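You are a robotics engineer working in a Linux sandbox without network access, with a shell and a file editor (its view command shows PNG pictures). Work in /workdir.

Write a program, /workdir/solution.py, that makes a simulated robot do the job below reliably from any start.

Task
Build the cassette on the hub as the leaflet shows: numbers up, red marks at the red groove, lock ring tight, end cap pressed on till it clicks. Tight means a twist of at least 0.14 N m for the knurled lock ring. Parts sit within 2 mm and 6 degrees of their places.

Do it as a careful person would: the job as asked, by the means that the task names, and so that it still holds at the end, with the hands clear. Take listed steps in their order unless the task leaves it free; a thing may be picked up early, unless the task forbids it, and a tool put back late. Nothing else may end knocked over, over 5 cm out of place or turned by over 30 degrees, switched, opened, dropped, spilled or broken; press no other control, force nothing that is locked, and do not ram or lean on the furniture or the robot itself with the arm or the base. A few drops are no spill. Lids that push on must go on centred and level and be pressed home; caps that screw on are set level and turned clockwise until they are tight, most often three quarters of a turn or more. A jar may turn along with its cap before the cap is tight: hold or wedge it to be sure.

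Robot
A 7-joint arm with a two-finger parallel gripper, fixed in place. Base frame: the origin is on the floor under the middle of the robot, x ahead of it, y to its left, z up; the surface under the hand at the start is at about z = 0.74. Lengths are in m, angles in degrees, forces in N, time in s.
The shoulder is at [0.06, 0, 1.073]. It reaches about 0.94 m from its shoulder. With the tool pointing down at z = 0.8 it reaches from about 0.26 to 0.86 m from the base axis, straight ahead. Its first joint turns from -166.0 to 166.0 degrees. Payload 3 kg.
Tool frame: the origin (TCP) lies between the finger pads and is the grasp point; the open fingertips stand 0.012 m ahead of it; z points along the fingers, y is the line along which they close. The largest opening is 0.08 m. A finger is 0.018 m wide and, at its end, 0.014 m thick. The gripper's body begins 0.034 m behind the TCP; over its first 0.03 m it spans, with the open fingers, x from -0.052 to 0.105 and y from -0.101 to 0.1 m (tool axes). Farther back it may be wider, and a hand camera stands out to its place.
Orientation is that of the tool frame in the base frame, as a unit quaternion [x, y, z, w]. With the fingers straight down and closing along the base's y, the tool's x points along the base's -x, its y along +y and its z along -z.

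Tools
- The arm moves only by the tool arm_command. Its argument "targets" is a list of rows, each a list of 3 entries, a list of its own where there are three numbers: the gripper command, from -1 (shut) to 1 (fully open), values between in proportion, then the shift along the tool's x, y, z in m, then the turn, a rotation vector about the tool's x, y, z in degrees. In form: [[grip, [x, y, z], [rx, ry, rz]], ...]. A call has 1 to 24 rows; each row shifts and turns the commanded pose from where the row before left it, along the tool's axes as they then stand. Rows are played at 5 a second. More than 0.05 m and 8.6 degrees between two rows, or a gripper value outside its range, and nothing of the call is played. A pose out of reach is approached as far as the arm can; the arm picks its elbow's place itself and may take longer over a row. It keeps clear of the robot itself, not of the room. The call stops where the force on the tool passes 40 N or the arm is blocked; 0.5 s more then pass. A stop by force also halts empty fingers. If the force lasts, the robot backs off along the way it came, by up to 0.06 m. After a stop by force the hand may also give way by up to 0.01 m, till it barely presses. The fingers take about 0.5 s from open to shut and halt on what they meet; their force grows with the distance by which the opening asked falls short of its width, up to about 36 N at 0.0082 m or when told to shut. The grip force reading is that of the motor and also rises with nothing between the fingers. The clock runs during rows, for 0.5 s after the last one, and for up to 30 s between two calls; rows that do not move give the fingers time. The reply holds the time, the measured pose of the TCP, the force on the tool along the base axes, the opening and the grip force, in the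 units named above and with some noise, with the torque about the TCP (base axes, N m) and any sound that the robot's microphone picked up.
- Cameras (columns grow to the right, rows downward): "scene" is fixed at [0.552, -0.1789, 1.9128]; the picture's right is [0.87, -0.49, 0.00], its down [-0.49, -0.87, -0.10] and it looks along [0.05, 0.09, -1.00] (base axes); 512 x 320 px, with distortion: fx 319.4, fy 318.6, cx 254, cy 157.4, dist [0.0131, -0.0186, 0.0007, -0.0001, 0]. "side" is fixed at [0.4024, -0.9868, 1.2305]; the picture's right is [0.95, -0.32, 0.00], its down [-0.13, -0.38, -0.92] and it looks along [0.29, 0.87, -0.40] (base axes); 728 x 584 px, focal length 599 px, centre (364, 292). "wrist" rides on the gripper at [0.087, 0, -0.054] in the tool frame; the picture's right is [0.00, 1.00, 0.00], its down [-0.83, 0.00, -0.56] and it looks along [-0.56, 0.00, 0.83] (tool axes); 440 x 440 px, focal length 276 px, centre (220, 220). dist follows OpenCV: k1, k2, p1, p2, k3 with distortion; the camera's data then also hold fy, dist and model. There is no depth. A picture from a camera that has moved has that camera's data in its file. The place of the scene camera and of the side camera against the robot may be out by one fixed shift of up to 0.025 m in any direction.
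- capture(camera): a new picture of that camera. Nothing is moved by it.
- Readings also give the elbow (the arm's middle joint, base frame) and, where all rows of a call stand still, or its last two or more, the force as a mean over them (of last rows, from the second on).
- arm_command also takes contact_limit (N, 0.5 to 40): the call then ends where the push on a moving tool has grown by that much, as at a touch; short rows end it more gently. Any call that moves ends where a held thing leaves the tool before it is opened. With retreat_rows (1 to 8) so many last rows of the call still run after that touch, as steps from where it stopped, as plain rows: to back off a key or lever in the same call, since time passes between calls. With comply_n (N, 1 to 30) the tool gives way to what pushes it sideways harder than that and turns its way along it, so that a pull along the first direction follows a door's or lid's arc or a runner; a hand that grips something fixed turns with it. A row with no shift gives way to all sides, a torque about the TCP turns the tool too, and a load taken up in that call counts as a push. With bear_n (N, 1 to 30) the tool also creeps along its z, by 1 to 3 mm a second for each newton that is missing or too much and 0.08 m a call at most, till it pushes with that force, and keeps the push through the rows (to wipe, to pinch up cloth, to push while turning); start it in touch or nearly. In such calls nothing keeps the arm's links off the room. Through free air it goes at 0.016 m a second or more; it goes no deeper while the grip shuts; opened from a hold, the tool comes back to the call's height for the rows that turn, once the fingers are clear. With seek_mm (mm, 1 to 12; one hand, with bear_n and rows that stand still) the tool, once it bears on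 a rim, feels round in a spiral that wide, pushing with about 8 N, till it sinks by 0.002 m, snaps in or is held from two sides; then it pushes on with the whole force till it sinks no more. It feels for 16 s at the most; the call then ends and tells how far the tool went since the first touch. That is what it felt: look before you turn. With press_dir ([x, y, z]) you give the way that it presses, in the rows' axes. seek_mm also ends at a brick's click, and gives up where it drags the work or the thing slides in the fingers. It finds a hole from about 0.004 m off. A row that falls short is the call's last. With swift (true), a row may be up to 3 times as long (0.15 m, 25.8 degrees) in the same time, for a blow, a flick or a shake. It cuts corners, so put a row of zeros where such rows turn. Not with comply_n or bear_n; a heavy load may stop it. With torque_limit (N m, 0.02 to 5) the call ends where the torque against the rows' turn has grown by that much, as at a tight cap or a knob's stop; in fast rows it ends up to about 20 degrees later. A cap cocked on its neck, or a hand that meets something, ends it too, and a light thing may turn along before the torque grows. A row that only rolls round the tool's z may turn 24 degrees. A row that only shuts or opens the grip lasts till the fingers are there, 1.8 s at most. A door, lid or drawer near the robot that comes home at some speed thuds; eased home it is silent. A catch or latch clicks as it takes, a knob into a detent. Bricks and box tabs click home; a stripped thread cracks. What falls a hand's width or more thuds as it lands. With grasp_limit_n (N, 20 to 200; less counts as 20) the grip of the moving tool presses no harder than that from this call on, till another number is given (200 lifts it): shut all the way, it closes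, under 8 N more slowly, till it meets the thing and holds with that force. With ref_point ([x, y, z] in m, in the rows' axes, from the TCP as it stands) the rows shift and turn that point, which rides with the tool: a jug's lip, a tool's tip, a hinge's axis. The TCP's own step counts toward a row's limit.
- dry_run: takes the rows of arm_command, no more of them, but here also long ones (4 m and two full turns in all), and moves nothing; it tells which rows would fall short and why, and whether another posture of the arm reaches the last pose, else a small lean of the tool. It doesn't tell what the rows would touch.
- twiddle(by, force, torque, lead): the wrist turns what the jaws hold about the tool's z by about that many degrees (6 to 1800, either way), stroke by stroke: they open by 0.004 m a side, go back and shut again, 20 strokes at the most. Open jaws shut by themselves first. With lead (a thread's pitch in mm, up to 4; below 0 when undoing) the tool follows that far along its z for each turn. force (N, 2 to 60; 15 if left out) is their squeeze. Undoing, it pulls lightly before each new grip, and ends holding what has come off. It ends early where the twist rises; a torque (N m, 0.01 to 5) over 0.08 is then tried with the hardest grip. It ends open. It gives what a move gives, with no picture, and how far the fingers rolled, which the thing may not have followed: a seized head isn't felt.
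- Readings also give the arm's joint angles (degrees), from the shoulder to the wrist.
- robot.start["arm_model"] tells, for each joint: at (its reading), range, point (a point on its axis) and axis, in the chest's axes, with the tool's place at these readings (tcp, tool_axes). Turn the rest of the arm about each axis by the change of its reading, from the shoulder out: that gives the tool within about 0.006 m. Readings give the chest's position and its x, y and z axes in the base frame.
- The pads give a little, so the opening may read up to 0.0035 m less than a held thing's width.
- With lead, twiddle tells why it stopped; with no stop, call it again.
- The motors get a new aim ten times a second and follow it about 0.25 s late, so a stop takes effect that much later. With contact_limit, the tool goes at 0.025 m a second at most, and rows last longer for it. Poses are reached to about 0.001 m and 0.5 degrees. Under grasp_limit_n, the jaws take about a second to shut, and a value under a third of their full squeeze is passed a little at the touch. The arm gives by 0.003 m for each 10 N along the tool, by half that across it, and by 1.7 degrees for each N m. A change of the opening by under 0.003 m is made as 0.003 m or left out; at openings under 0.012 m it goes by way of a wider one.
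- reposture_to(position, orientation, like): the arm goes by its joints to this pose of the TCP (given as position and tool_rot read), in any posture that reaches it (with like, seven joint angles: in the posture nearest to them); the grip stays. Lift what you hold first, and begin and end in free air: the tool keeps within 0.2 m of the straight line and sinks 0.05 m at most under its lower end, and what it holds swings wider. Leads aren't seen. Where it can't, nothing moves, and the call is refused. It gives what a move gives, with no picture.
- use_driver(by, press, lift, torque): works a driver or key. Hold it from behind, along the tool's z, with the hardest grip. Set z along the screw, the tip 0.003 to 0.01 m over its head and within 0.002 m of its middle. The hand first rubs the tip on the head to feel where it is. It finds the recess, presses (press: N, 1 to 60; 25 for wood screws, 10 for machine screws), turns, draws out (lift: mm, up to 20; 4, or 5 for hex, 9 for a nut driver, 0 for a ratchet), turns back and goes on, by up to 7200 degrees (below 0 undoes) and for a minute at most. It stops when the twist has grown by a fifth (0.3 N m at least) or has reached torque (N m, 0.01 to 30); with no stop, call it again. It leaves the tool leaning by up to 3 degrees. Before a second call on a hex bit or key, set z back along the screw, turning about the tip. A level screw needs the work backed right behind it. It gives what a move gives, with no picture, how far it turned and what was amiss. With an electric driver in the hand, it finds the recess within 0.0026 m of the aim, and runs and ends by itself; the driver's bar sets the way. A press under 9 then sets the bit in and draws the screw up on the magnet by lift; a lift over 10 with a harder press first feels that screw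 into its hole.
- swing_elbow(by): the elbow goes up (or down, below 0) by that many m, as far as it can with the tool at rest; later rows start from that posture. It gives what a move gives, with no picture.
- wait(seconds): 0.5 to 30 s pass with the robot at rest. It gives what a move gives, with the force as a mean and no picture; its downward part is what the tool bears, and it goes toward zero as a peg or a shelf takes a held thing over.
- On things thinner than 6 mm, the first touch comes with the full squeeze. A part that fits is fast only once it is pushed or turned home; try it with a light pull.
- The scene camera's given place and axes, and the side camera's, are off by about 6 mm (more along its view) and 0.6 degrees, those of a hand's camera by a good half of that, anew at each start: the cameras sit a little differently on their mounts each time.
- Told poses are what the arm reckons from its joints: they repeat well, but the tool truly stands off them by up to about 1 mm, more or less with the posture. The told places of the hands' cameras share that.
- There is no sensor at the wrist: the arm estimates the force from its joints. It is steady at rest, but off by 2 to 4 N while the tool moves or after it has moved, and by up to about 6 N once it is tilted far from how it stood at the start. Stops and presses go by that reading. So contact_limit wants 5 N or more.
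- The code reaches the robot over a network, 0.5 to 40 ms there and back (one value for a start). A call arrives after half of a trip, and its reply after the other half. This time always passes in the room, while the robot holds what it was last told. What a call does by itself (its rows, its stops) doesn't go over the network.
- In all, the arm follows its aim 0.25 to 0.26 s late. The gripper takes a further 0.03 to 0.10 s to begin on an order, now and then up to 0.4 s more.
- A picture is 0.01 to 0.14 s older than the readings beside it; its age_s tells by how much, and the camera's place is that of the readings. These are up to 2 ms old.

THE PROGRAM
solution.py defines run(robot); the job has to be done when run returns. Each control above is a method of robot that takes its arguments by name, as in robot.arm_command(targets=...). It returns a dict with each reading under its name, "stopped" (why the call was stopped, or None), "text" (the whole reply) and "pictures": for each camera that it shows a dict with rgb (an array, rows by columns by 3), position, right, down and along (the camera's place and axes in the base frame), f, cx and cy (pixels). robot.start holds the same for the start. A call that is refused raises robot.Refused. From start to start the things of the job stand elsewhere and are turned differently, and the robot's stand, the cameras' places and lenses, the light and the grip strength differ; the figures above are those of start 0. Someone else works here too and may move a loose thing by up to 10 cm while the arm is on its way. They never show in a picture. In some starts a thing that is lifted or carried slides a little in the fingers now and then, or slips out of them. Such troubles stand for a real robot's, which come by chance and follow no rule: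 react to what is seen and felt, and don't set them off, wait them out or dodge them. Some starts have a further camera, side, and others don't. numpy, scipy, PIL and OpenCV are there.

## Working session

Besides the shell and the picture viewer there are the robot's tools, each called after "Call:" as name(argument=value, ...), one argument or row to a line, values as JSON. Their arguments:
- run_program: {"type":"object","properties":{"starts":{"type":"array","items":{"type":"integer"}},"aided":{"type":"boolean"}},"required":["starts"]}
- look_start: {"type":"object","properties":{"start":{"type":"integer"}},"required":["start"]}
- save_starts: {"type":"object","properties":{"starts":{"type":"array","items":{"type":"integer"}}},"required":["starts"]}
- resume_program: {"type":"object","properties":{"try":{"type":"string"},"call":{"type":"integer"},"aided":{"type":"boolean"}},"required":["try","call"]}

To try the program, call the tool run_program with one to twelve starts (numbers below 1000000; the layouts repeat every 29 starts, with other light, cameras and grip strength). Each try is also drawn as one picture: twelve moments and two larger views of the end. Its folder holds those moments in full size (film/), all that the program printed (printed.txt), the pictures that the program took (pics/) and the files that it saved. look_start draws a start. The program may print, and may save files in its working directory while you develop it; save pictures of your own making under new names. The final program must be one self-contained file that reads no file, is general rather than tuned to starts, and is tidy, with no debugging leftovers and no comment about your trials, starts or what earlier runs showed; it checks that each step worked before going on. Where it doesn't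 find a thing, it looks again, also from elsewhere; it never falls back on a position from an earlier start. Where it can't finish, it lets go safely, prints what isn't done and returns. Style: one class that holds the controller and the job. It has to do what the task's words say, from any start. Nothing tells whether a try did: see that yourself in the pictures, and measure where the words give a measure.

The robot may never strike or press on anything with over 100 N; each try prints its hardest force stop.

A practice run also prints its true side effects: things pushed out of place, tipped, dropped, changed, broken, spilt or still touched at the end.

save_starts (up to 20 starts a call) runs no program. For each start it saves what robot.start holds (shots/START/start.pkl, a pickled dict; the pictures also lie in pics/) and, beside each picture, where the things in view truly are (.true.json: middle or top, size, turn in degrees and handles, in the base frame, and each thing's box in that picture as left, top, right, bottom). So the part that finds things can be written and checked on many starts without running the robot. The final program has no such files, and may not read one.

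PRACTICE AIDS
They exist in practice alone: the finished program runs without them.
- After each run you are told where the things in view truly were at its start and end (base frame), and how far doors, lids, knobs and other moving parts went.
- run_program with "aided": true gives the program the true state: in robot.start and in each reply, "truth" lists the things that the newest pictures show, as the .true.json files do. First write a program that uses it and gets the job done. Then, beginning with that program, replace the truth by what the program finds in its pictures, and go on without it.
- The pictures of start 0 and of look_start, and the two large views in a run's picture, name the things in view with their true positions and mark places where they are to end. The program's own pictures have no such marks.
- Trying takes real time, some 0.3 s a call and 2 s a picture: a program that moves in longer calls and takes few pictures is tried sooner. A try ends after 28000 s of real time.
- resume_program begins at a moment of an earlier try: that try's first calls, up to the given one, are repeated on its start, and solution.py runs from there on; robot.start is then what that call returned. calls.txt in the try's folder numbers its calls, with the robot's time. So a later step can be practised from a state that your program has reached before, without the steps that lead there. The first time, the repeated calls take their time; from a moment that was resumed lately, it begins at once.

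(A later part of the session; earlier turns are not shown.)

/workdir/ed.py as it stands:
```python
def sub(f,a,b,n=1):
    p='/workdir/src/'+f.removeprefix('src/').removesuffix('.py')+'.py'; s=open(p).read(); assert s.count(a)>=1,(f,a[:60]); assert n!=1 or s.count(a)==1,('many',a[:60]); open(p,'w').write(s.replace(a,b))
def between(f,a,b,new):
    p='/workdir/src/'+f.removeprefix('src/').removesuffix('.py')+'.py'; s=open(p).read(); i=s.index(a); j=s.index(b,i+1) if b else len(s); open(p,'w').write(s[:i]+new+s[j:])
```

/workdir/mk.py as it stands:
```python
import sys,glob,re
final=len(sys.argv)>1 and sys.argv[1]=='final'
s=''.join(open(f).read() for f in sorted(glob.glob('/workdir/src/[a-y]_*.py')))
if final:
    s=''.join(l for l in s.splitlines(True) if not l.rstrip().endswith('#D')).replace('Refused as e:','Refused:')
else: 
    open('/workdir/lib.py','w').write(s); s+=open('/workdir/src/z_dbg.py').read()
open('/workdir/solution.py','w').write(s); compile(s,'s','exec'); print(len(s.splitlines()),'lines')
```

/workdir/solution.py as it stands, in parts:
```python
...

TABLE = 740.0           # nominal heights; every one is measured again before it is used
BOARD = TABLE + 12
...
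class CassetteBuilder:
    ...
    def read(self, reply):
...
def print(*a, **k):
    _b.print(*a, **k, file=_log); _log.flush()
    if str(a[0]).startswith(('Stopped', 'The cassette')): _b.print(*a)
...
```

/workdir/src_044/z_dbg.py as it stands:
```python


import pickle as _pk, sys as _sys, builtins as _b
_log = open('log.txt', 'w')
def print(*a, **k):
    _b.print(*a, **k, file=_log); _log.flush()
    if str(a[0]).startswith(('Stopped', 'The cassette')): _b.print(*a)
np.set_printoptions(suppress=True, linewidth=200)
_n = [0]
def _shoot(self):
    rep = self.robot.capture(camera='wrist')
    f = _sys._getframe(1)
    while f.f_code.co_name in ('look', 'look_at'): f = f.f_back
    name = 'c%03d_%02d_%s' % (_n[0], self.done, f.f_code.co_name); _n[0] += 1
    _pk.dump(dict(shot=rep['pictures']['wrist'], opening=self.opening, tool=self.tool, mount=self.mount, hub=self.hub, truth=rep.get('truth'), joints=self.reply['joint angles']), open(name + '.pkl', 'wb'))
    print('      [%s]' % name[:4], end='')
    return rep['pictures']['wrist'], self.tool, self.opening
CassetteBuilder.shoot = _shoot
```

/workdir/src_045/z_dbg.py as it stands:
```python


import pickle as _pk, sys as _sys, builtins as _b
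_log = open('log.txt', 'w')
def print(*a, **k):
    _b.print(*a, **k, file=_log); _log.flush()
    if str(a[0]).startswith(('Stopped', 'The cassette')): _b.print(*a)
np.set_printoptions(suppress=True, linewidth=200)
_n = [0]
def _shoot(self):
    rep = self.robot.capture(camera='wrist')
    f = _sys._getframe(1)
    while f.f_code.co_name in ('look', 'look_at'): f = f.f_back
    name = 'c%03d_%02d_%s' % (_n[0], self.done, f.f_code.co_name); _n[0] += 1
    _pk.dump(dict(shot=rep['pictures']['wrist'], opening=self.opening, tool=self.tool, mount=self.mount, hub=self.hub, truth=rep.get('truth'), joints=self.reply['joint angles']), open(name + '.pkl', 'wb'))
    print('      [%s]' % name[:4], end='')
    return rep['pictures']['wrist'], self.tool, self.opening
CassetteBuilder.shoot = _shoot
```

Call:
run_program(
  starts=[136,137,138,139,140,141,142,143,144,145,146,147],
)

```text
start 136: the program ran to its end; ended at 1023 s after 578 calls; force stops 0; side effects: none; picture: runs/047_start136/film.png
truly, at the start (base frame, m): spoke guard middle [0.647, 0.23, 0.765], turned -107.0 degrees; gold shim middle [0.529, 0.181, 0.765], turned -107.0 degrees; thirty-two tooth sprocket middle [0.772, -0.316, 0.765], turned -139.0 degrees; black spacer middle [0.359, 0.085, 0.765], turned -107.0 degrees; twenty-nine tooth sprocket middle [0.61, 0.069, 0.765], turned -57.0 degrees; black spacer middle [0.381, 0.157, 0.765], turned -107.0 degrees; twenty-six tooth sprocket middle [0.75, -0.47, 0.765], turned -84.0 degrees; black spacer middle [0.569, -0.2, 0.765], turned -104.0 degrees; twenty-three tooth sprocket middle [0.467, 0.095, 0.765], turned -132.0 degrees; black spacer middle [0.551, -0.273, 0.765], turned -104.0 degrees; twenty tooth sprocket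 middle [0.618, -0.464, 0.765], turned -44.0 degrees; black spacer middle [0.534, -0.346, 0.765], turned -104.0 degrees; eighteen tooth sprocket middle [0.517, 0.3, 0.765], turned -77.0 degrees; black spacer middle [0.516, -0.419, 0.765], turned -104.0 degrees; sixteen tooth sprocket middle [0.652, -0.239, 0.765], turned -159.0 degrees; black spacer middle [0.422, 0.296, 0.765], turned -107.0 degrees
truly, at the end (base frame, m): spoke guard middle [0.6, -0.1, 0.85], turned -120.0 degrees; gold shim middle [0.6, -0.1, 0.853], turned -141.0 degrees; thirty-two tooth sprocket middle [0.6, -0.1, 0.855], turned -90.0 degrees; black spacer middle [0.599, -0.1, 0.878], turned -137.0 degrees; twenty-nine tooth sprocket middle [0.6, -0.1, 0.859], turned -90.0 degrees; black spacer middle [0.6, -0.1, 0.87], turned -177.0 degrees; twenty-six tooth sprocket middle [0.6, -0.1, 0.863], turned -90.0 degrees; black spacer middle [0.6, -0.101, 0.882], turned -88.0 degrees; twenty-three tooth sprocket middle [0.6, -0.1, 0.868], turned -90.0 degrees; black spacer middle [0.6, -0.1, 0.874], turned -32.0 degrees; twenty tooth sprocket middle [0.6, -0.1, 0.872], turned -90.0 degrees; black spacer middle [0.6, -0.1, 0.857], turned -61.0 degrees; eighteen tooth sprocket middle [0.6, -0.1, 0.876], turned -90.0 degrees; black spacer middle [0.6, -0.101, 0.861], turned -54.0 degrees; sixteen tooth sprocket middle [0.599, -0.1, 0.88], turned -90.0 degrees; black spacer middle [0.6, -0.1, 0.865], turned 163.0 degrees
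The cassette is built: lock ring tight, end cap clicked on.

start 137: the program ran to its end; ended at 1154 s after 646 calls; force stops 0; side effects: none; picture: runs/047_start137/film.png
truly, at the start (base frame, m): spoke guard middle [0.703, 0.364, 0.765], turned -73.0 degrees; gold shim middle [0.632, 0.258, 0.765], turned -73.0 degrees; thirty-two tooth sprocket middle [0.819, -0.233, 0.765], turned -130.0 degrees; black spacer middle [0.544, 0.084, 0.765], turned -73.0 degrees; twenty-nine tooth sprocket middle [0.762, 0.21, 0.765], turned -23.0 degrees; black spacer middle [0.522, 0.156, 0.765], turned -73.0 degrees; twenty-six tooth sprocket middle [0.82, -0.389, 0.765], turned -75.0 degrees; black spacer middle [0.6, -0.15, 0.765], turned -95.0 degrees; twenty-three tooth sprocket middle [0.628, 0.153, 0.765], turned -98.0 degrees; black spacer middle [0.593, -0.225, 0.765], turned -95.0 degrees; twenty tooth sprocket middle [0.689, -0.403, 0.765], turned -35.0 degrees; black spacer middle [0.587, -0.3, 0.765], turned -95.0 degrees; eighteen tooth sprocket middle [0.556, 0.35, 0.765], turned -43.0 degrees; black spacer middle [0.581, -0.374, 0.765], turned -95.0 degrees; sixteen tooth sprocket middle [0.687, -0.176, 0.765], turned -150.0 degrees; black spacer middle [0.479, 0.294, 0.765], turned -73.0 degrees
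truly, at the end (base frame, m): spoke guard middle [0.651, -0.05, 0.85], turned -119.0 degrees; gold shim middle [0.65, -0.051, 0.853], turned -120.0 degrees; thirty-two tooth sprocket middle [0.65, -0.05, 0.855], turned -90.0 degrees; black spacer middle [0.649, -0.051, 0.882], turned -122.0 degrees; twenty-nine tooth sprocket middle [0.65, -0.05, 0.859], turned -89.0 degrees; black spacer middle [0.65, -0.05, 0.878], turned -151.0 degrees; twenty-six tooth sprocket middle [0.65, -0.05, 0.863], turned -90.0 degrees; black spacer middle [0.651, -0.05, 0.87], turned 6.0 degrees; twenty-three tooth sprocket middle [0.65, -0.05, 0.868], turned -90.0 degrees; black spacer middle [0.65, -0.051, 0.861], turned -84.0 degrees; twenty tooth sprocket middle [0.65, -0.05, 0.872], turned -90.0 degrees; black spacer middle [0.651, -0.051, 0.857], turned -60.0 degrees; eighteen tooth sprocket middle [0.65, -0.05, 0.876], turned -90.0 degrees; black spacer middle [0.65, -0.051, 0.865], turned -64.0 degrees; sixteen tooth sprocket middle [0.649, -0.05, 0.88], turned -90.0 degrees; black spacer middle [0.649, -0.05, 0.874], turned -153.0 degrees
The cassette test: cap inverted, lean 0
The cassette is built: lock ring tight, end cap clicked on.

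start 138: the program ran to its end; ended at 1016 s after 570 calls; force stops 0; side effects: none; picture: runs/047_start138/film.png
truly, at the start (base frame, m): spoke guard middle [0.751, 0.237, 0.765], turned -93.0 degrees; gold shim middle [0.647, 0.161, 0.765], turned -93.0 degrees; thirty-two tooth sprocket middle [0.754, -0.384, 0.765], turned -137.0 degrees; black spacer middle [0.506, 0.027, 0.765], turned -93.0 degrees; twenty-nine tooth sprocket middle [0.754, 0.072, 0.765], turned -43.0 degrees; black spacer middle [0.51, 0.102, 0.765], turned -93.0 degrees; twenty-six tooth sprocket middle [0.737, -0.539, 0.765], turned -82.0 degrees; black spacer middle [0.547, -0.275, 0.765], turned -102.0 degrees; twenty-three tooth sprocket middle [0.608, 0.063, 0.765], turned -118.0 degrees; black spacer middle [0.531, -0.349, 0.765], turned -102.0 degrees; twenty tooth sprocket middle [0.604, -0.537, 0.765], turned -42.0 degrees; black spacer middle [0.516, -0.422, 0.765], turned -102.0 degrees; eighteen tooth sprocket middle [0.608, 0.274, 0.765], turned -63.0 degrees; black spacer middle [0.501, -0.496, 0.765], turned -102.0 degrees; sixteen tooth sprocket middle [0.63, -0.312, 0.765], turned -157.0 degrees; black spacer middle [0.516, 0.247, 0.765], turned -93.0 degrees
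truly, at the end (base frame, m): spoke guard middle [0.6, -0.15, 0.85], turned -120.0 degrees; gold shim middle [0.6, -0.151, 0.853], turned -114.0 degrees; thirty-two tooth sprocket middle [0.6, -0.15, 0.855], turned -90.0 degrees; black spacer middle [0.6, -0.15, 0.882], turned -112.0 degrees; twenty-nine tooth sprocket middle [0.6, -0.15, 0.859], turned -90.0 degrees; black spacer middle [0.6, -0.15, 0.874], turned -153.0 degrees; twenty-six tooth sprocket middle [0.6, -0.15, 0.863], turned -90.0 degrees; black spacer middle [0.6, -0.15, 0.861], turned -27.0 degrees; twenty-three tooth sprocket middle [0.6, -0.15, 0.868], turned -90.0 degrees; black spacer middle [0.6, -0.15, 0.857], turned -63.0 degrees; twenty tooth sprocket middle [0.6, -0.15, 0.872], turned -90.0 degrees; black spacer middle [0.6, -0.151, 0.865], turned -59.0 degrees; eighteen tooth sprocket middle [0.6, -0.15, 0.876], turned -90.0 degrees; black spacer middle [0.6, -0.151, 0.878], turned -72.0 degrees; sixteen tooth sprocket middle [0.599, -0.15, 0.88], turned -90.0 degrees; black spacer middle [0.599, -0.15, 0.87], turned -152.0 degrees
The cassette is built: lock ring tight, end cap clicked on.

start 139: the program ran to its end; ended at 1440 s after 784 calls; force stops 0; side effects: none; picture: runs/047_start139/film.png
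truly, at the start (base frame, m): spoke guard middle [0.799, 0.391, 0.765], turned -82.0 degrees; gold shim middle [0.711, 0.297, 0.765], turned -82.0 degrees; thirty-two tooth sprocket middle [0.618, -0.188, 0.765], turned -101.0 degrees; black spacer middle [0.598, 0.139, 0.765], turned -82.0 degrees; twenty-nine tooth sprocket middle [0.832, 0.229, 0.765], turned -32.0 degrees; black spacer middle [0.587, 0.213, 0.765], turned -82.0 degrees; twenty-six tooth sprocket middle [0.694, -0.323, 0.765], turned -46.0 degrees; black spacer middle [0.386, -0.22, 0.765], turned -66.0 degrees; twenty-three tooth sprocket middle [0.691, 0.194, 0.765], turned -107.0 degrees; black spacer middle [0.417, -0.288, 0.765], turned -66.0 degrees; twenty tooth sprocket middle [0.586, -0.399, 0.765], turned -6.0 degrees; black spacer middle [0.447, -0.357, 0.765], turned -66.0 degrees; eighteen tooth sprocket middle [0.651, 0.4, 0.765], turned -52.0 degrees; black spacer middle [0.477, -0.425, 0.765], turned -66.0 degrees; sixteen tooth sprocket middle [0.475, -0.2, 0.765], turned -121.0 degrees; black spacer middle [0.566, 0.357, 0.765], turned -82.0 degrees
truly, at the end (base frame, m): spoke guard middle [0.651, 0.0, 0.85], turned -120.0 degrees; gold shim middle [0.649, -0.001, 0.853], turned -101.0 degrees; thirty-two tooth sprocket middle [0.65, 0.0, 0.855], turned -90.0 degrees; black spacer middle [0.65, 0.0, 0.87], turned -152.0 degrees; twenty-nine tooth sprocket middle [0.65, 0.0, 0.859], turned -90.0 degrees; black spacer middle [0.65, -0.001, 0.874], turned -142.0 degrees; twenty-six tooth sprocket middle [0.65, 0.0, 0.863], turned -90.0 degrees; black spacer middle [0.65, 0.0, 0.857], turned 24.0 degrees; twenty-three tooth sprocket middle [0.65, 0.0, 0.868], turned -90.0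 degrees; black spacer middle [0.651, 0.0, 0.861], turned -6.0 degrees; twenty tooth sprocket middle [0.65, 0.0, 0.872], turned -90.0 degrees; black spacer middle [0.651, 0.0, 0.865], turned -6.0 degrees; eighteen tooth sprocket middle [0.65, 0.0, 0.876], turned -90.0 degrees; black spacer middle [0.651, 0.0, 0.882], turned -33.0 degrees; sixteen tooth sprocket middle [0.649, 0.0, 0.88], turned -90.0 degrees; black spacer middle [0.649, -0.001, 0.878], turned -131.0 degrees
The cassette test: cap inverted, lean 93
The cassette is built: lock ring tight, end cap clicked on.

start 140: the program ran to its end; ended at 1248 s after 701 calls; force stops 0; side effects: none; picture: runs/047_start140/film.png
truly, at the start (base frame, m): spoke guard middle [0.729, 0.337, 0.765], turned -73.0 degrees; gold shim middle [0.657, 0.23, 0.765], turned -73.0 degrees; thirty-two tooth sprocket middle [0.709, -0.302, 0.765], turned -139.0 degrees; black spacer middle [0.569, 0.057, 0.765], turned -73.0 degrees; twenty-nine tooth sprocket middle [0.787, 0.182, 0.765], turned -23.0 degrees; black spacer middle [0.547, 0.128, 0.765], turned -73.0 degrees; twenty-six tooth sprocket middle [0.685, -0.456, 0.765], turned -84.0 degrees; black spacer middle [0.506, -0.185, 0.765], turned -104.0 degrees; twenty-three tooth sprocket middle [0.653, 0.125, 0.765], turned -98.0 degrees; black spacer middle [0.488, -0.258, 0.765], turned -104.0 degrees; twenty tooth sprocket middle [0.553, -0.449, 0.765], turned -44.0 degrees; black spacer middle [0.469, -0.33, 0.765], turned -104.0 degrees; eighteen tooth sprocket middle [0.581, 0.323, 0.765], turned -43.0 degrees; black spacer middle [0.451, -0.403, 0.765], turned -104.0 degrees; sixteen tooth sprocket middle [0.588, -0.225, 0.765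], turned -159.0 degrees; black spacer middle [0.504, 0.267, 0.765], turned -73.0 degrees
truly, at the end (base frame, m): spoke guard middle [0.6, -0.05, 0.85], turned -120.0 degrees; gold shim middle [0.6, -0.05, 0.853], turned -113.0 degrees; thirty-two tooth sprocket middle [0.6, -0.05, 0.855], turned -90.0 degrees; black spacer middle [0.6, -0.051, 0.874], turned -103.0 degrees; twenty-nine tooth sprocket middle [0.6, -0.05, 0.859], turned -90.0 degrees; black spacer middle [0.599, -0.05, 0.857], turned -149.0 degrees; twenty-six tooth sprocket middle [0.6, -0.05, 0.863], turned -90.0 degrees; black spacer middle [0.601, -0.05, 0.861], turned -15.0 degrees; twenty-three tooth sprocket middle [0.6, -0.05, 0.868], turned -90.0 degrees; black spacer middle [0.6, -0.051, 0.882], turned -80.0 degrees; twenty tooth sprocket middle [0.6, -0.05, 0.872], turned -90.0 degrees; black spacer middle [0.6, -0.05, 0.87], turned -34.0 degrees; eighteen tooth sprocket middle [0.6, -0.05, 0.876], turned -90.0 degrees; black spacer middle [0.601, -0.05, 0.878], turned -53.0 degrees; sixteen tooth sprocket middle [0.599, -0.05, 0.88], turned -90.0 degrees; black spacer middle [0.599, -0.05, 0.865], turned -153.0 degrees
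The cassette test: cap inverted, lean 0
The cassette is built: lock ring tight, end cap clicked on.

start 141: the program ran to its end; ended at 996 s after 570 calls; force stops 0; side effects: none; picture: runs/047_start141/film.png
truly, at the start (base frame, m): spoke guard middle [0.8, 0.24, 0.765], turned -91.0 degrees; gold shim middle [0.699, 0.161, 0.765], turned -91.0 degrees; thirty-two tooth sprocket middle [0.713, -0.256, 0.765], turned -109.0 degrees; black spacer middle [0.563, 0.022, 0.765], turned -91.0 degrees; twenty-nine tooth sprocket middle [0.808, 0.075, 0.765], turned -41.0 degrees; black spacer middle [0.564, 0.097, 0.765], turned -91.0 degrees; twenty-six tooth sprocket middle [0.769, -0.402, 0.765], turned -54.0 degrees; black spacer middle [0.479, -0.255, 0.765], turned -74.0 degrees; twenty-three tooth sprocket middle [0.663, 0.062, 0.765], turned -116.0 degrees; black spacer middle [0.499, -0.327, 0.765], turned -74.0 degrees; twenty tooth sprocket middle [0.651, -0.461, 0.765], turned -14.0 degrees; black spacer middle [0.52, -0.4, 0.765], turned -74.0 degrees; eighteen tooth sprocket middle [0.656, 0.272, 0.765], turned -61.0 degrees; black spacer middle [0.54, -0.472, 0.765], turned -74.0 degrees; sixteen tooth sprocket middle [0.57, -0.249, 0.765], turned -129.0 degrees; black spacer middle [0.565, 0.242, 0.765], turned -91.0 degrees
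truly, at the end (base frame, m): spoke guard middle [0.6, -0.1, 0.85], turned -120.0 degrees; gold shim middle [0.6, -0.1, 0.853], turned -115.0 degrees; thirty-two tooth sprocket middle [0.6, -0.1, 0.855], turned -90.0 degrees; black spacer middle [0.6, -0.1, 0.878], turned -120.0 degrees; twenty-nine tooth sprocket middle [0.6, -0.1, 0.859], turned -90.0 degrees; black spacer middle [0.599, -0.1, 0.87], turned -150.0 degrees; twenty-six tooth sprocket middle [0.6, -0.1, 0.863], turned -90.0 degrees; black spacer middle [0.6, -0.101, 0.882], turned -64.0 degrees; twenty-three tooth sprocket middle [0.6, -0.1, 0.868], turned -90.0 degrees; black spacer middle [0.6, -0.101, 0.861], turned -24.0 degrees; twenty tooth sprocket middle [0.6, -0.1, 0.872], turned -90.0 degrees; black spacer middle [0.6, -0.1, 0.865], turned -18.0 degrees; eighteen tooth sprocket middle [0.6, -0.1, 0.876], turned -90.0 degrees; black spacer middle [0.6, -0.101, 0.874], turned -33.0 degrees; sixteen tooth sprocket middle [0.599, -0.1, 0.88], turned -90.0 degrees; black spacer middle [0.599, -0.1, 0.857], turned -171.0 degrees
The cassette is built: lock ring tight, end cap clicked on.

start 142: the program ran to its end; ended at 1447 s after 803 calls; force stops 0; side effects: none; picture: runs/047_start142/film.png
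truly, at the start (base frame, m): spoke guard middle [0.709, 0.202, 0.765], turned -100.0 degrees; gold shim middle [0.596, 0.14, 0.765], turned -100.0 degrees; thirty-two tooth sprocket middle [0.712, -0.354, 0.765], turned -117.0 degrees; black spacer middle [0.438, 0.026, 0.765], turned -100.0 degrees; twenty-nine tooth sprocket middle [0.689, 0.038, 0.765], turned -50.0 degrees; black spacer middle [0.452, 0.1, 0.765], turned -100.0 degrees; twenty-six tooth sprocket middle [0.75, -0.505, 0.765], turned -62.0 degrees; black spacer middle [0.481, -0.322, 0.765], turned -82.0 degrees; twenty-three tooth sprocket middle [0.544, 0.049, 0.765], turned -125.0 degrees; black spacer middle [0.491, -0.397, 0.765], turned -82.0 degrees; twenty tooth sprocket middle [0.624, -0.548, 0.765], turned -22.0 degrees; black spacer middle [0.502, -0.471, 0.765], turned -82.0 degrees; eighteen tooth sprocket middle [0.571, 0.257, 0.765], turned -70.0 degrees; black spacer middle [0.513, -0.545, 0.765], turned -82.0 degrees; sixteen tooth sprocket middle [0.572, -0.328, 0.765], turned -137.0 degrees; black spacer middle [0.477, 0.243, 0.765], turned -100.0 degrees
truly, at the end (base frame, m): spoke guard middle [0.6, -0.15, 0.85], turned -119.0 degrees; gold shim middle [0.599, -0.15, 0.853], turned -138.0 degrees; thirty-two tooth sprocket middle [0.6, -0.15, 0.855], turned -90.0 degrees; black spacer middle [0.6, -0.151, 0.861], turned -100.0 degrees; twenty-nine tooth sprocket middle [0.6, -0.15, 0.859], turned -90.0 degrees; black spacer middle [0.599, -0.15, 0.865], turned -169.0 degrees; twenty-six tooth sprocket middle [0.6, -0.15, 0.863], turned -90.0 degrees; black spacer middle [0.6, -0.151, 0.857], turned -51.0 degrees; twenty-three tooth sprocket middle [0.6, -0.15,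 0.868], turned -90.0 degrees; black spacer middle [0.6, -0.151, 0.882], turned -31.0 degrees; twenty tooth sprocket middle [0.6, -0.15, 0.872], turned -90.0 degrees; black spacer middle [0.6, -0.151, 0.878], turned -26.0 degrees; eighteen tooth sprocket middle [0.6, -0.15, 0.876], turned -90.0 degrees; black spacer middle [0.6, -0.151, 0.874], turned -62.0 degrees; sixteen tooth sprocket middle [0.599, -0.15, 0.88], turned -90.0 degrees; black spacer middle [0.599, -0.15, 0.87], turned 173.0 degrees
The cassette test: cap inverted, lean 0
The cassette is built: lock ring tight, end cap clicked on.

start 143: the program ran to its end; ended at 1100 s after 643 calls; force stops 0; side effects: none; picture: runs/047_start143/film.png
truly, at the start (base frame, m): spoke guard middle [0.688, 0.268, 0.765], turned -92.0 degrees; gold shim middle [0.585, 0.19, 0.765], turned -92.0 degrees; thirty-two tooth sprocket middle [0.678, -0.312, 0.765], turned -127.0 degrees; black spacer middle [0.447, 0.053, 0.765], turned -92.0 degrees; twenty-nine tooth sprocket middle [0.693, 0.103, 0.765], turned -42.0 degrees; black spacer middle [0.449, 0.128, 0.765], turned -92.0 degrees; twenty-six tooth sprocket middle [0.687, -0.468, 0.765], turned -72.0 degrees; black spacer middle [0.456, -0.239, 0.765], turned -92.0 degrees; twenty-three tooth sprocket middle [0.548, 0.091, 0.765], turned -117.0 degrees; black spacer middle [0.453, -0.314, 0.765], turned -92.0 degrees; twenty tooth sprocket middle [0.556, -0.488, 0.765], turned -32.0 degrees; black spacer middle [0.45, -0.389, 0.765], turned -92.0 degrees; eighteen tooth sprocket middle [0.543, 0.302, 0.765], turned -62.0 degrees; black spacer middle [0.447, -0.464, 0.765], turned -92.0 degrees; sixteen tooth sprocket middle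 [0.544, -0.261, 0.765], turned -147.0 degrees; black spacer middle [0.453, 0.273, 0.765], turned -92.0 degrees
truly, at the end (base frame, m): spoke guard middle [0.65, -0.1, 0.85], turned -120.0 degrees; gold shim middle [0.649, -0.101, 0.853], turned -124.0 degrees; thirty-two tooth sprocket middle [0.65, -0.1, 0.855], turned -90.0 degrees; black spacer middle [0.65, -0.101, 0.865], turned -81.0 degrees; twenty-nine tooth sprocket middle [0.65, -0.1, 0.859], turned -90.0 degrees; black spacer middle [0.649, -0.1, 0.861], turned 178.0 degrees; twenty-six tooth sprocket middle [0.65, -0.1, 0.863], turned -90.0 degrees; black spacer middle [0.65, -0.101, 0.874], turned -122.0 degrees; twenty-three tooth sprocket middle [0.65, -0.1, 0.868], turned -90.0 degrees; black spacer middle [0.65, -0.1, 0.857], turned -22.0 degrees; twenty tooth sprocket middle [0.65, -0.1, 0.872], turned -90.0 degrees; black spacer middle [0.65, -0.101, 0.878], turned -22.0 degrees; eighteen tooth sprocket middle [0.65, -0.1, 0.876], turned -90.0 degrees; black spacer middle [0.651, -0.1, 0.882], turned -42.0 degrees; sixteen tooth sprocket middle [0.649, -0.1, 0.88], turned -90.0 degrees; black spacer middle [0.649, -0.1, 0.87], turned -171.0 degrees
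The cassette is built: lock ring tight, end cap clicked on.

start 144: the program ran to its end; ended at 1039 s after 592 calls; force stops 0; side effects: none; picture: runs/047_start144/film.png
truly, at the start (base frame, m): spoke guard middle [0.775, 0.346, 0.765], turned -78.0 degrees; gold shim middle [0.694, 0.246, 0.765], turned -78.0 degrees; thirty-two tooth sprocket middle [0.817, -0.263, 0.765], turned -129.0 degrees; black spacer middle [0.591, 0.082, 0.765], turned -78.0 degrees; twenty-nine tooth sprocket middle [0.819, 0.186, 0.765], turned -28.0 degrees; black spacer middle [0.575, 0.155, 0.765], turned -78.0 degrees; twenty-six tooth sprocket middle [0.821, -0.418, 0.765], turned -74.0 degrees; black spacer middle [0.596, -0.183, 0.765], turned -94.0 degrees; twenty-three tooth sprocket middle [0.68, 0.142, 0.765], turned -103.0 degrees; black spacer middle [0.591, -0.258, 0.765], turned -94.0 degrees; twenty tooth sprocket middle [0.69, -0.435, 0.765], turned -34.0 degrees; black spacer middle [0.586, -0.333, 0.765], turned -94.0 degrees; eighteen tooth sprocket middle [0.627, 0.345, 0.765], turned -48.0 degrees; black spacer middle [0.581, -0.408, 0.765], turned -94.0 degrees; sixteen tooth sprocket middle [0.684, -0.208, 0.765], turned -149.0 degrees; black spacer middle [0.546, 0.297, 0.765], turned -78.0 degrees
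truly, at the end (base frame, m): spoke guard middle [0.65, -0.05, 0.85], turned -120.0 degrees; gold shim middle [0.65, -0.051, 0.853], turned -110.0 degrees; thirty-two tooth sprocket middle [0.65, -0.05, 0.855], turned -90.0 degrees; black spacer middle [0.65, -0.051, 0.882], turned -99.0 degrees; twenty-nine tooth sprocket middle [0.65, -0.05, 0.859], turned -90.0 degrees; black spacer middle [0.649, -0.051, 0.865], turned -128.0 degrees; twenty-six tooth sprocket middle [0.65, -0.05, 0.863], turned -90.0 degrees; black spacer middle [0.65, -0.051, 0.861], turned -74.0 degrees; twenty-three tooth sprocket middle [0.65, -0.05, 0.868], turned -90.0 degrees; black spacer middle [0.65, -0.05, 0.857], turned -84.0 degrees; twenty tooth sprocket middle [0.65, -0.05, 0.872], turned -90.0 degrees; black spacer middle [0.65, -0.05, 0.878], turned -54.0 degrees; eighteen tooth sprocket middle [0.65, -0.05, 0.876], turned -90.0 degrees; black spacer middle [0.65, -0.051, 0.87], turned -63.0 degrees; sixteen tooth sprocket middle [0.649, -0.05, 0.88], turned -90.0 degrees; black spacer middle [0.649, -0.05, 0.874], turned -161.0 degrees
The cassette is built: lock ring tight, end cap clicked on.

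start 145: the program ran to its end; ended at 1161 s after 678 calls; force stops 0; side effects: none; picture: runs/047_start145/film.png
truly, at the start (base frame, m): spoke guard middle [0.693, 0.269, 0.765], turned -95.0 degrees; gold shim middle [0.586, 0.198, 0.765], turned -95.0 degrees; thirty-two tooth sprocket middle [0.681, -0.313, 0.765], turned -108.0 degrees; black spacer middle [0.439, 0.071, 0.765], turned -95.0 degrees; twenty-nine tooth sprocket middle [0.688, 0.104, 0.765], turned -45.0 degrees; black spacer middle [0.446, 0.146, 0.765], turned -95.0 degrees; twenty-six tooth sprocket middle [0.741, -0.457, 0.765], turned -53.0 degrees; black spacer middle [0.447, -0.317, 0.765], turned -73.0 degrees; twenty-three tooth sprocket middle [0.542, 0.102, 0.765], turned -120.0 degrees; black spacer middle [0.469, -0.389, 0.765], turned -73.0 degrees; twenty tooth sprocket middle [0.624, -0.519, 0.765], turned -13.0 degrees; black spacer middle [0.491, -0.461, 0.765], turned -73.0 degrees; eighteen tooth sprocket middle [0.552, 0.312, 0.765], turned -65.0 degrees; black spacer middle [0.513, -0.532, 0.765], turned -73.0 degrees; sixteen tooth sprocket middle [0.538, -0.309, 0.765], turned -128.0 degrees; black spacer middle [0.459, 0.29, 0.765], turned -95.0 degrees
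truly, at the end (base frame, m): spoke guard middle [0.6, -0.1, 0.85], turned -120.0 degrees; gold shim middle [0.599, -0.101, 0.853], turned -122.0 degrees; thirty-two tooth sprocket middle [0.6, -0.1, 0.855], turned -90.0 degrees; black spacer middle [0.6, -0.101, 0.878], turned -86.0 degrees; twenty-nine tooth sprocket middle [0.6, -0.1, 0.859], turned -90.0 degrees; black spacer middle [0.599, -0.1, 0.865], turned 172.0 degrees; twenty-six tooth sprocket middle [0.6, -0.1, 0.863], turned -90.0 degrees; black spacer middle [0.601, -0.1, 0.857], turned 8.0 degrees; twenty-three tooth sprocket middle [0.6, -0.1, 0.868], turned -90.0 degrees; black spacer middle [0.601, -0.1, 0.861], turned -22.0 degrees; twenty tooth sprocket middle [0.6, -0.1, 0.872], turned -90.0 degrees; black spacer middle [0.601, -0.1, 0.874], turned -19.0 degrees; eighteen tooth sprocket middle [0.6, -0.1, 0.876], turned -90.0 degrees; black spacer middle [0.601, -0.101, 0.87], turned -33.0 degrees; sixteen tooth sprocket middle [0.599, -0.1, 0.88], turned -90.0 degrees; black spacer middle [0.6, -0.101, 0.882], turned -142.0 degrees
The cassette test: cap inverted, lean 0
The cassette is built: lock ring tight, end cap clicked on.

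start 146: the program ran to its end; ended at 1083 s after 624 calls; force stops 0; side effects: none; picture: runs/047_start146/film.png
truly, at the start (base frame, m): spoke guard middle [0.752, 0.366, 0.765], turned -89.0 degrees; gold shim middle [0.654, 0.283, 0.765], turned -89.0 degrees; thirty-two tooth sprocket middle [0.749, -0.206, 0.765], turned -128.0 degrees; black spacer middle [0.522, 0.141, 0.765], turned -89.0 degrees; twenty-nine tooth sprocket middle [0.765, 0.201, 0.765], turned -39.0 degrees; black spacer middle [0.52, 0.216, 0.765], turned -89.0 degrees; twenty-six tooth sprocket middle [0.756, -0.362, 0.765], turned -73.0 degrees; black spacer middle [0.527, -0.131, 0.765], turned -93.0 degrees; twenty-three tooth sprocket middle [0.621, 0.183, 0.765], turned -114.0 degrees; black spacer middle [0.524, -0.206, 0.765], turned -93.0 degrees; twenty tooth sprocket middle [0.625, -0.38, 0.765], turned -33.0 degrees; black spacer middle [0.52, -0.281, 0.765], turned -93.0 degrees; eighteen tooth sprocket middle [0.606, 0.393, 0.765], turned -59.0 degrees; black spacer middle [0.516, -0.356, 0.765], turned -93.0 degrees; sixteen tooth sprocket middle [0.616, -0.154, 0.765], turned -148.0 degrees; black spacer middle [0.517, 0.361, 0.765], turned -89.0 degrees
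truly, at the end (base frame, m): spoke guard middle [0.6, 0.0, 0.85], turned -120.0 degrees; gold shim middle [0.6, 0.0, 0.853], turned -120.0 degrees; thirty-two tooth sprocket middle [0.6, 0.0, 0.855], turned -90.0 degrees; black spacer middle [0.6, -0.001, 0.882], turned -119.0 degrees; twenty-nine tooth sprocket middle [0.6, 0.0, 0.859], turned -90.0 degrees; black spacer middle [0.6, -0.001, 0.87], turned -149.0 degrees; twenty-six tooth sprocket middle [0.6, 0.0, 0.863], turned -90.0 degrees; black spacer middle [0.6, -0.001, 0.865], turned -43.0 degrees; twenty-three tooth sprocket middle [0.6, 0.0, 0.868], turned -90.0 degrees; black spacer middle [0.601, 0.0, 0.857], turned -23.0 degrees; twenty tooth sprocket middle [0.6, 0.0, 0.872], turned -90.0 degrees; black spacer middle [0.601, -0.001, 0.861], turned -53.0 degrees; eighteen tooth sprocket middle [0.6, 0.0, 0.876], turned -90.0 degrees; black spacer middle [0.6, -0.001, 0.874], turned -33.0 degrees; sixteen tooth sprocket middle [0.599, 0.0, 0.88], turned -90.0 degrees; black spacer middle [0.6, -0.001, 0.878], turned -137.0 degrees
The cassette test: cap inverted, lean 0
The cassette is built: lock ring tight, end cap clicked on.

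start 147: the program ran to its end; ended at 1074 s after 639 calls; force stops 0; side effects: none; picture: runs/047_start147/film.png
truly, at the start (base frame, m): spoke guard middle [0.684, 0.351, 0.765], turned -85.0 degrees; gold shim middle [0.592, 0.261, 0.765], turned -85.0 degrees; thirty-two tooth sprocket middle [0.655, -0.178, 0.765], turned -114.0 degrees; black spacer middle [0.471, 0.109, 0.765], turned -85.0 degrees; twenty-nine tooth sprocket middle [0.71, 0.187, 0.765], turned -35.0 degrees; black spacer middle [0.464, 0.183, 0.765], turned -85.0 degrees; twenty-six tooth sprocket middle [0.699, -0.327, 0.765], turned -59.0 degrees; black spacer middle [0.422, -0.157, 0.765], turned -79.0 degrees; twenty-three tooth sprocket middle [0.567, 0.159, 0.765], turned -110.0 degrees; black spacer middle [0.436, -0.231, 0.765], turned -79.0 degrees; twenty tooth sprocket middle [0.576, -0.376, 0.765], turned -19.0 degrees; black spacer middle [0.45, -0.304, 0.765], turned -79.0 degrees; eighteen tooth sprocket middle [0.537, 0.367, 0.765], turned -55.0 degrees; black spacer middle [0.464, -0.378, 0.765], turned -79.0 degrees; sixteen tooth sprocket middle [0.513, -0.158, 0.765], turned -134.0 degrees; black spacer middle [0.451, 0.328, 0.765], turned -85.0 degrees
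truly, at the end (base frame, m): spoke guard middle [0.6, 0.0, 0.85], turned -120.0 degrees; gold shim middle [0.599, -0.001, 0.853], turned -100.0 degrees; thirty-two tooth sprocket middle [0.6, 0.0, 0.855], turned -90.0 degrees; black spacer middle [0.6, 0.0, 0.874], turned -134.0 degrees; twenty-nine tooth sprocket middle [0.6, 0.0, 0.859], turned -90.0 degrees; black spacer middle [0.599, 0.0, 0.878], turned -145.0 degrees; twenty-six tooth sprocket middle [0.6, 0.0, 0.863], turned -90.0 degrees; black spacer middle [0.599, -0.001, 0.865], turned -108.0 degrees; twenty-three tooth sprocket middle [0.6, 0.0, 0.868], turned -90.0 degrees; black spacer middle [0.601, 0.0, 0.861], turned 0.0 degrees; twenty tooth sprocket middle [0.6, 0.0, 0.872], turned -90.0 degrees; black spacer middle [0.6, 0.0, 0.857], turned 3.0 degrees; eighteen tooth sprocket middle [0.6, 0.0, 0.876], turned -90.0 degrees; black spacer middle [0.6, 0.0, 0.87], turned -19.0 degrees; sixteen tooth sprocket middle [0.599, 0.0, 0.88], turned -90.0 degrees; black spacer middle [0.599, -0.001, 0.882], turned -135.0 degrees
The cassette is built: lock ring tight, end cap clicked on.
```

```bash
cd /workdir; rm -rf src_047; cp -r src src_047; python3 ev.py 047 | sed 's/047_start//' | cut -c1-330; for f in runs/047*/log.txt; do echo -n "${f:14:3} "; grep "raw z" $f | tr -d '\n' | sed 's/.*raw z/z/'; echo -n " tw:"; grep "    tw " $f | awk '{printf " %s",$NF}'; grep "    cap \[" $f | sed 's/  */ /g' | tr -d '\n'; echo; done | cut -c1-220
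```

```text
136 [c000]: no posture | c14 I [543.3 -122.6 759.9] l1 0.81 | d13.6p42 | c21 I [468.6 -188 760.5] l2 0.83
137 [c000]: FLIP [398 -164 773] ya | c30 I [402 -160.2 761.2] l1 0.86 | INJ[0 0 1] | NOGRIP end cap 0 | DRAG [402 -160 741] [1 | c33 I [402.3 -160.4 760.7] l1 0.86 | c36 I [402.3 -160.4 760.5] l1 0.86
138 spacer: BLOCKED [-0.3 0.3 -1.2
139 [c000]: FLIP [460 -30 771] yaw | c37 I [441.8 10.5 749.3] l90 0.75 | INJ[-0.37 0.93 0 ] | d16.9p70 | FLIP [390 120 775] yaw | c46 I [391.1 144.2 746.6] l93 0.71 | c49 I [390.4 123.8 749.2] l91 0.69 | g
139 spacer: BLOCKED [-0.1 0.4 -0.8
139 29T: c89 mark differs | c92 I [832.3 229.6 764.9] l0 0.91 | d7.0p30
139 spacer: NOGRIP spacer 0 | c176 I [591.3 147.5 743.5] l0 0.04! | d7.2p30
140 [c000]: FLIP [428 64 773] yaw  | c37 I [418 103.2 748.1] l92 0.69 | INJ[-0.22 0.97 -0.04] | d16.9p70 | FLIP [368 -166 775] ya | c46 I [369 -173.3 760.1] l1 0.86 | c49 I [368.7 -173.3 760.5] l0 0.85
140 16T: BLOCKED [-0.2 0 -0.5] | BLOCKED [-0.1 -0.2 -0. | BLOCKED [-0.1 -0.1 -0.
140 14T: BLOCKED [-0.2 0.1 -0.4 | BLOCKED [-0.3 0 -0.5]
141 20T: BLOCKED [-0.1 -0 -1.1]
141 spacer: BLOCKED [-0.5 0.3 -0.9
141 16T: BLOCKED [-0.2 -0.4 -0. | BLOCKED [-0.1 -0 -0.4] | BLOCKED [-0.1 -0 -0.6] | BLOCKED [-0.2 0.1 -0.2 | NOTON op 78.0
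141 14T: BLOCKED [-0.1 0 -0.2]
142 [c000]: FLIP [336 -227 775] ya | c30 I [603.5 -374.8 752 ] l89 0.16 | c32 I [511.3 -432.1 757 ] l91 0.27 | c35 I [599.5 1.6 860 ] l91 0.00! | c37 I [463.2 -0.7 749.9] l20 0.11 | c40 I [506.6 -417.3 747.9] l105 0.21 | c42 I [592.8 -364.2 758 ] l64 0.11 | INJ[-0.44 -0.9 0.01] | d16.2p90 | FLIP [296 -317 810] ya | c54 I [297.4 
142 spoke: LOST[709 203 798] | take failed op 0.0 | c62 I [709.1 201.1 765.6] l0 0.97 | d6.0p30
142 20T: LOST[631 -356 849] | NOTON op 0.0 | c138 I [645.8 -399.2 753.2] l0 0.78 | d2.0p40
142 16T: BLOCKED [-0 -0 -0.5]
142 14T: BLOCKED [0 -0.1 -0.5]
142 12T: BLOCKED [-1.2 -0.8 3.2
143 spacer: BLOCKED [-0.4 0.7 -1 ]
143 20T: BLOCKED [-0.2 -0.1 -0.
143 16T: BLOCKED [-0.3 -0.5 0.7
143 spacer: LOST[598 -273 814] | NOTON op 34.2 | c138 I [577.4 -315 754 ] l0 0.93 | d2.9p2
143 14T: BLOCKED [-0.4 -0.7 0.5 | BLOCKED [0.3 -1.1 0.4]
143 12T: BLOCKED [-0.8 0.1 3.3]
143 lock: c169 not at hover | no posture | c172 I [526.6 -157.7 752.5] l1 0.85 | g
144 20T: BLOCKED [-6.4 0.2 0.6] | LOST[648 -50 888] | c95 NOTON op 0.0 | c100 I [655.8 -52.8 887.7] l26 0.63 | d2.0p40
145 [c000]: FLIP [423 -173 769] ya | c23 I [415.2 -155.3 748.3] l86 0.68 | INJ[-0.3 0.95 -0.06] | d16.9p70 | FLIP [343 -223 775] ya | c32 I [338.6 -228.4 760.2] l1 0.87 | c35 I [338.6 -228.8 759.9] l1 0.87
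145 20T: BLOCKED [-0.2 -0.2 0.8 | BLOCKED [-0.5 -0.1 1.6 | BLOCKED [1 0.4 0.5]
145 18T: PUSH [600.5 -99.9 883.
145 spacer: BLOCKED [-0.5 0.3 -1.2
146 [c000]: FLIP [390 -120 769] ya | c23 I [389.9 -108.7 760.9] l1 0.89 | INJ[0 0 1] | NOGRIP end cap 0 | DRAG [390 -109 740] [- | c28 I [345.5 -144.3 760.4] l0 0.88 | c31 I [345.6 -144.3 760.7] l0 0.88
146 12T: BLOCKED [-0.2 -0.3 3.8
147 12T: BLOCKED [-0.2 -0.1 2.5 | BLOCKED [-0.2 -0.1 2.3 | BLOCKED [-0.1 -0.2 2.4 | BLOCKED [0.1 -0.3 2.4] | NOTON op 62.6
147 lock: c159 not at hover | c162 I [361.3 82.2 752.7] l2 0.83 | d9.2p15 | c169 I [409.6 20.4 752.6] l4 0.82 | g
136 z 889.73 tw: 360.0 360.0 360.0 360.0 360.0 333.0 16.0 cap [ 0.6 0.9 21.9] 15.2 [-1.5, 1.7, 12.6] True
137 z 889.47 tw: 360.0 360.0 360.0 360.0 360.0 360.0 2.0 2.0 cap [ 1.6 1.3 22.1] 15.2 [1.2, 2.1, 14.8] True
138 z 890.43 tw: 360.0 360.0 360.0 360.0 360.0 332.0 22.0 cap [ 0.9 0.9 22.5] 16.7 [-1.2, 2.4, 13.1] True
139 z 889.2 tw: 360.0 360.0 360.0 360.0 360.0 360.0 17.0 22.0 cap [ 1.1 1.2 22. ] 15.2 [-2.0, 3.2, 11.3] True
140 z 890.04 tw: 360.0 360.0 360.0 360.0 360.0 332.0 1.0 cap [ 1.1 1.4 22.2] 15.2 [-3.2, 0.3, 18.5] True
141 z 889.89 tw: 360.0 360.0 360.0 360.0 360.0 333.0 21.0 cap [ 0.6 0.6 22.7] 16.7 [-1.2, 1.6, 13.2] True
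142 z 890.34 tw: 360.0 360.0 360.0 360.0 360.0 312.0 1.0 cap [ 1.4 0.6 22.3] 16.7 [-1.1, 3.1, 11.8] True
143 z 889.45 tw: 360.0 360.0 360.0 360.0 360.0 360.0 2.0 11.0 cap [ 1.4 0.9 22.3] 15.2 [1.2, -1.3, 16.5] True
144 z 888.94 tw: 360.0 360.0 360.0 360.0 360.0 360.0 2.0 2.0 cap [ 1.9 1.4 21.8] 15.2 [2.7, 1.3, 10.4] True
145 z 889.66 tw: 360.0 360.0 360.0 360.0 360.0 360.0 1.0 2.0 cap [ 1.5 1.5 22. ] 15.2 [-0.3, 2.1, 12.9] True
146 z 890.23 tw: 360.0 360.0 360.0 360.0 360.0 360.0 18.0 18.0 cap [ 1.5 1.6 21.9] 15.2 [-1.0, 4.0, 14.0] True
147 z 890.23 tw: 360.0 360.0 360.0 360.0 360.0 333.0 2.0 cap [ 1.6 2. 21.4] 15.2 [1.2, 4.2, 11.2] True
```

View /workdir/runs/047_start142/film.png

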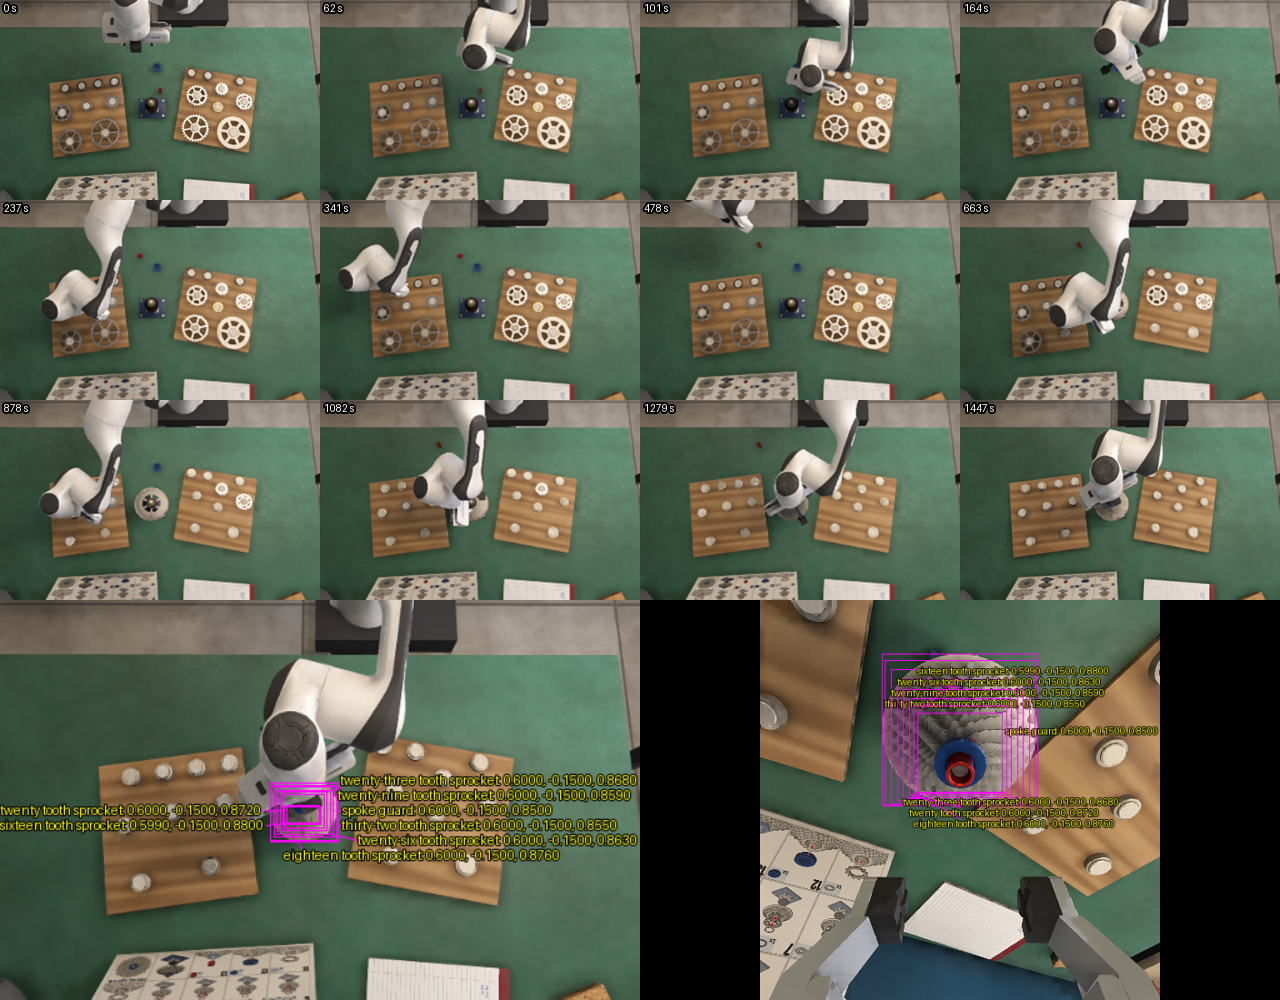

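```bash
cd /workdir && python3 - <<'E'
from ed import *
sub('d_parts',"TABLE = 740.0           # nominal heights; every one is measured again before it is used","TABLE = 740.0           # the table's top, and the board, its pegs and the hub as they stand on it")
E
python3 mk.py final && python3 - <<'E'
import ast,re,collections
s=open('/workdir/solution.py').read(); t=ast.parse(s)
names=collections.Counter(n.id for n in ast.walk(t) if isinstance(n,ast.Name) and isinstance(n.ctx,ast.Load))+collections.Counter(n.attr for n in ast.walk(t) if isinstance(n,ast.Attribute) and isinstance(n.ctx,ast.Load))
for n in ast.walk(t):
    if isinstance(n,ast.FunctionDef):
        if not names[n.name]: print('unused def',n.name)
        st={x.id for x in ast.walk(n) if isinstance(x,ast.Name) and isinstance(x.ctx,ast.Store)}|{a.arg for a in n.args.args}
        ld={x.id for x in ast.walk(n) if isinstance(x,ast.Name) and isinstance(x.ctx,ast.Load)}
        if st-ld-{'_','self'}: print(n.name,'unused',st-ld-{'_','self'})
    if isinstance(n,ast.Attribute) and isinstance(n.ctx,ast.Store) and not names[n.attr]: print('attr',n.attr)
for n in t.body:
    if isinstance(n,ast.Assign):
        for x in ast.walk(n):
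            if isinstance(x,ast.Name) and isinstance(x.ctx,ast.Store) and not names[x.id]: print('const',x.id)
print([n.name for n in ast.walk(t) if isinstance(n,ast.ClassDef)]); print(re.findall(r'.*(?:print|open\(|#D|truth|import).*',s))
E
grep -n "#" solution.py | grep -v "# ----"
```

```text
1585 lines
unused def run
unused def __init__
['CassetteBuilder']
['from itertools import product', 'from types import SimpleNamespace as Record', 'import cv2', 'import numpy as np', 'from scipy.ndimage import maximum_filter1d', 'from scipy.spatial.transform import Rotation', '                prints = box((-12, 12), (part.width / 2 + 9, part.opening / 2 + 20), (12, 12))', '                prints = apply(tool, np.vstack([prints, prints * [1, -1, 1]])) * [1, 1, 0] + Z * (TABLE + 5)', '                cost += (2 if part.pinched else 8) * (1 - bare(seen.picture, prints, self.table_hue).mean())', "            print(f'Stopped: {trouble}. Not done:', ', '.join(part.name for part, _ in self.steps[self.done:]))", "            print('The cassette is built: lock ring tight, end cap clicked on.')"]
92:# One finger in the tool's axes, with y counted from its pad: the blocks that hide the view, and its clear edges.
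336:TABLE = 740.0           # the table's top, and the board, its pegs and the hub as they stand on it
340:LOW_CORNER = np.array([-9.0, 0, 12])  # of a fingertip, when the hand leans
640:    return (pitch + 60) % 180 - 60 if seen.part is END_CAP else pitch  # the cap's ends are alike
709:HUB_BULK = [(36, -115), (28, -40), (16.4, 0), (9.7, 2.6), (7.5, 15)]  # cylinders: radius, and top over the rim
770:TRAVEL = HUB_RIM + 90   # height of the empty fingers on the way between places
771:ATTEMPTS = 18           # for each part, counting those that only move it or turn it over
773:# Rounds of views over the table: azimuth, distance from the shoulder, the hand's yaw against the azimuth, its pitch.
796:        self.done = 0               # steps finished
797:        self.rounds = 0             # rounds of views taken
801:        self.load = None            # what is in the fingers: the part, its pose in the tool, where it was taken
802:        self.last_at = None         # where the part of this step was when the hand last had or missed it
803:        self.home = None            # where the hand first found it
804:        self.misses = []            # tool poses of the grips that failed in this step
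805:        self.drags = []             # where the part lay, the way and the tool pose of each drag in this step
808:        self.aim = self.tool        # the commanded pose, from which rows count
809:        self.asked = 80.0           # the commanded opening
843:        if arrived and gap(self.aim, self.tool) > 18:  # a joint is at its limit
848:        # The part has only slid in the fingers.
1026:        hub = at_height(hub, 0.3 * hub[2, 3] + 0.7 * HUB_RIM)  # the arm's own errors blur the height that views give
1044:            pose = pose @ shift(z=-part.thickness) @ turn(X, 180)  # its ends are alike
1048:            pose = pose @ turn(Z, heading(pose[2, :2]))  # x up the slope, so that some grips have the jaws level
1210:            self.move(shift(z=0.2) @ self.tool)  # or the fingertips scrape as they close
1429:            # The low side of the tilted bore dips outside the rim and is drawn against it; then the part is levelled.
1439:        self.jaws(part.opening)  # it stays on the rim, round the axle, to be gripped anew
```

```bash
cd /workdir && cp solution.py final_048.py && md5sum solution.py
```

```text
c0e2e0f591d02bb366484faead59091e  solution.py
```

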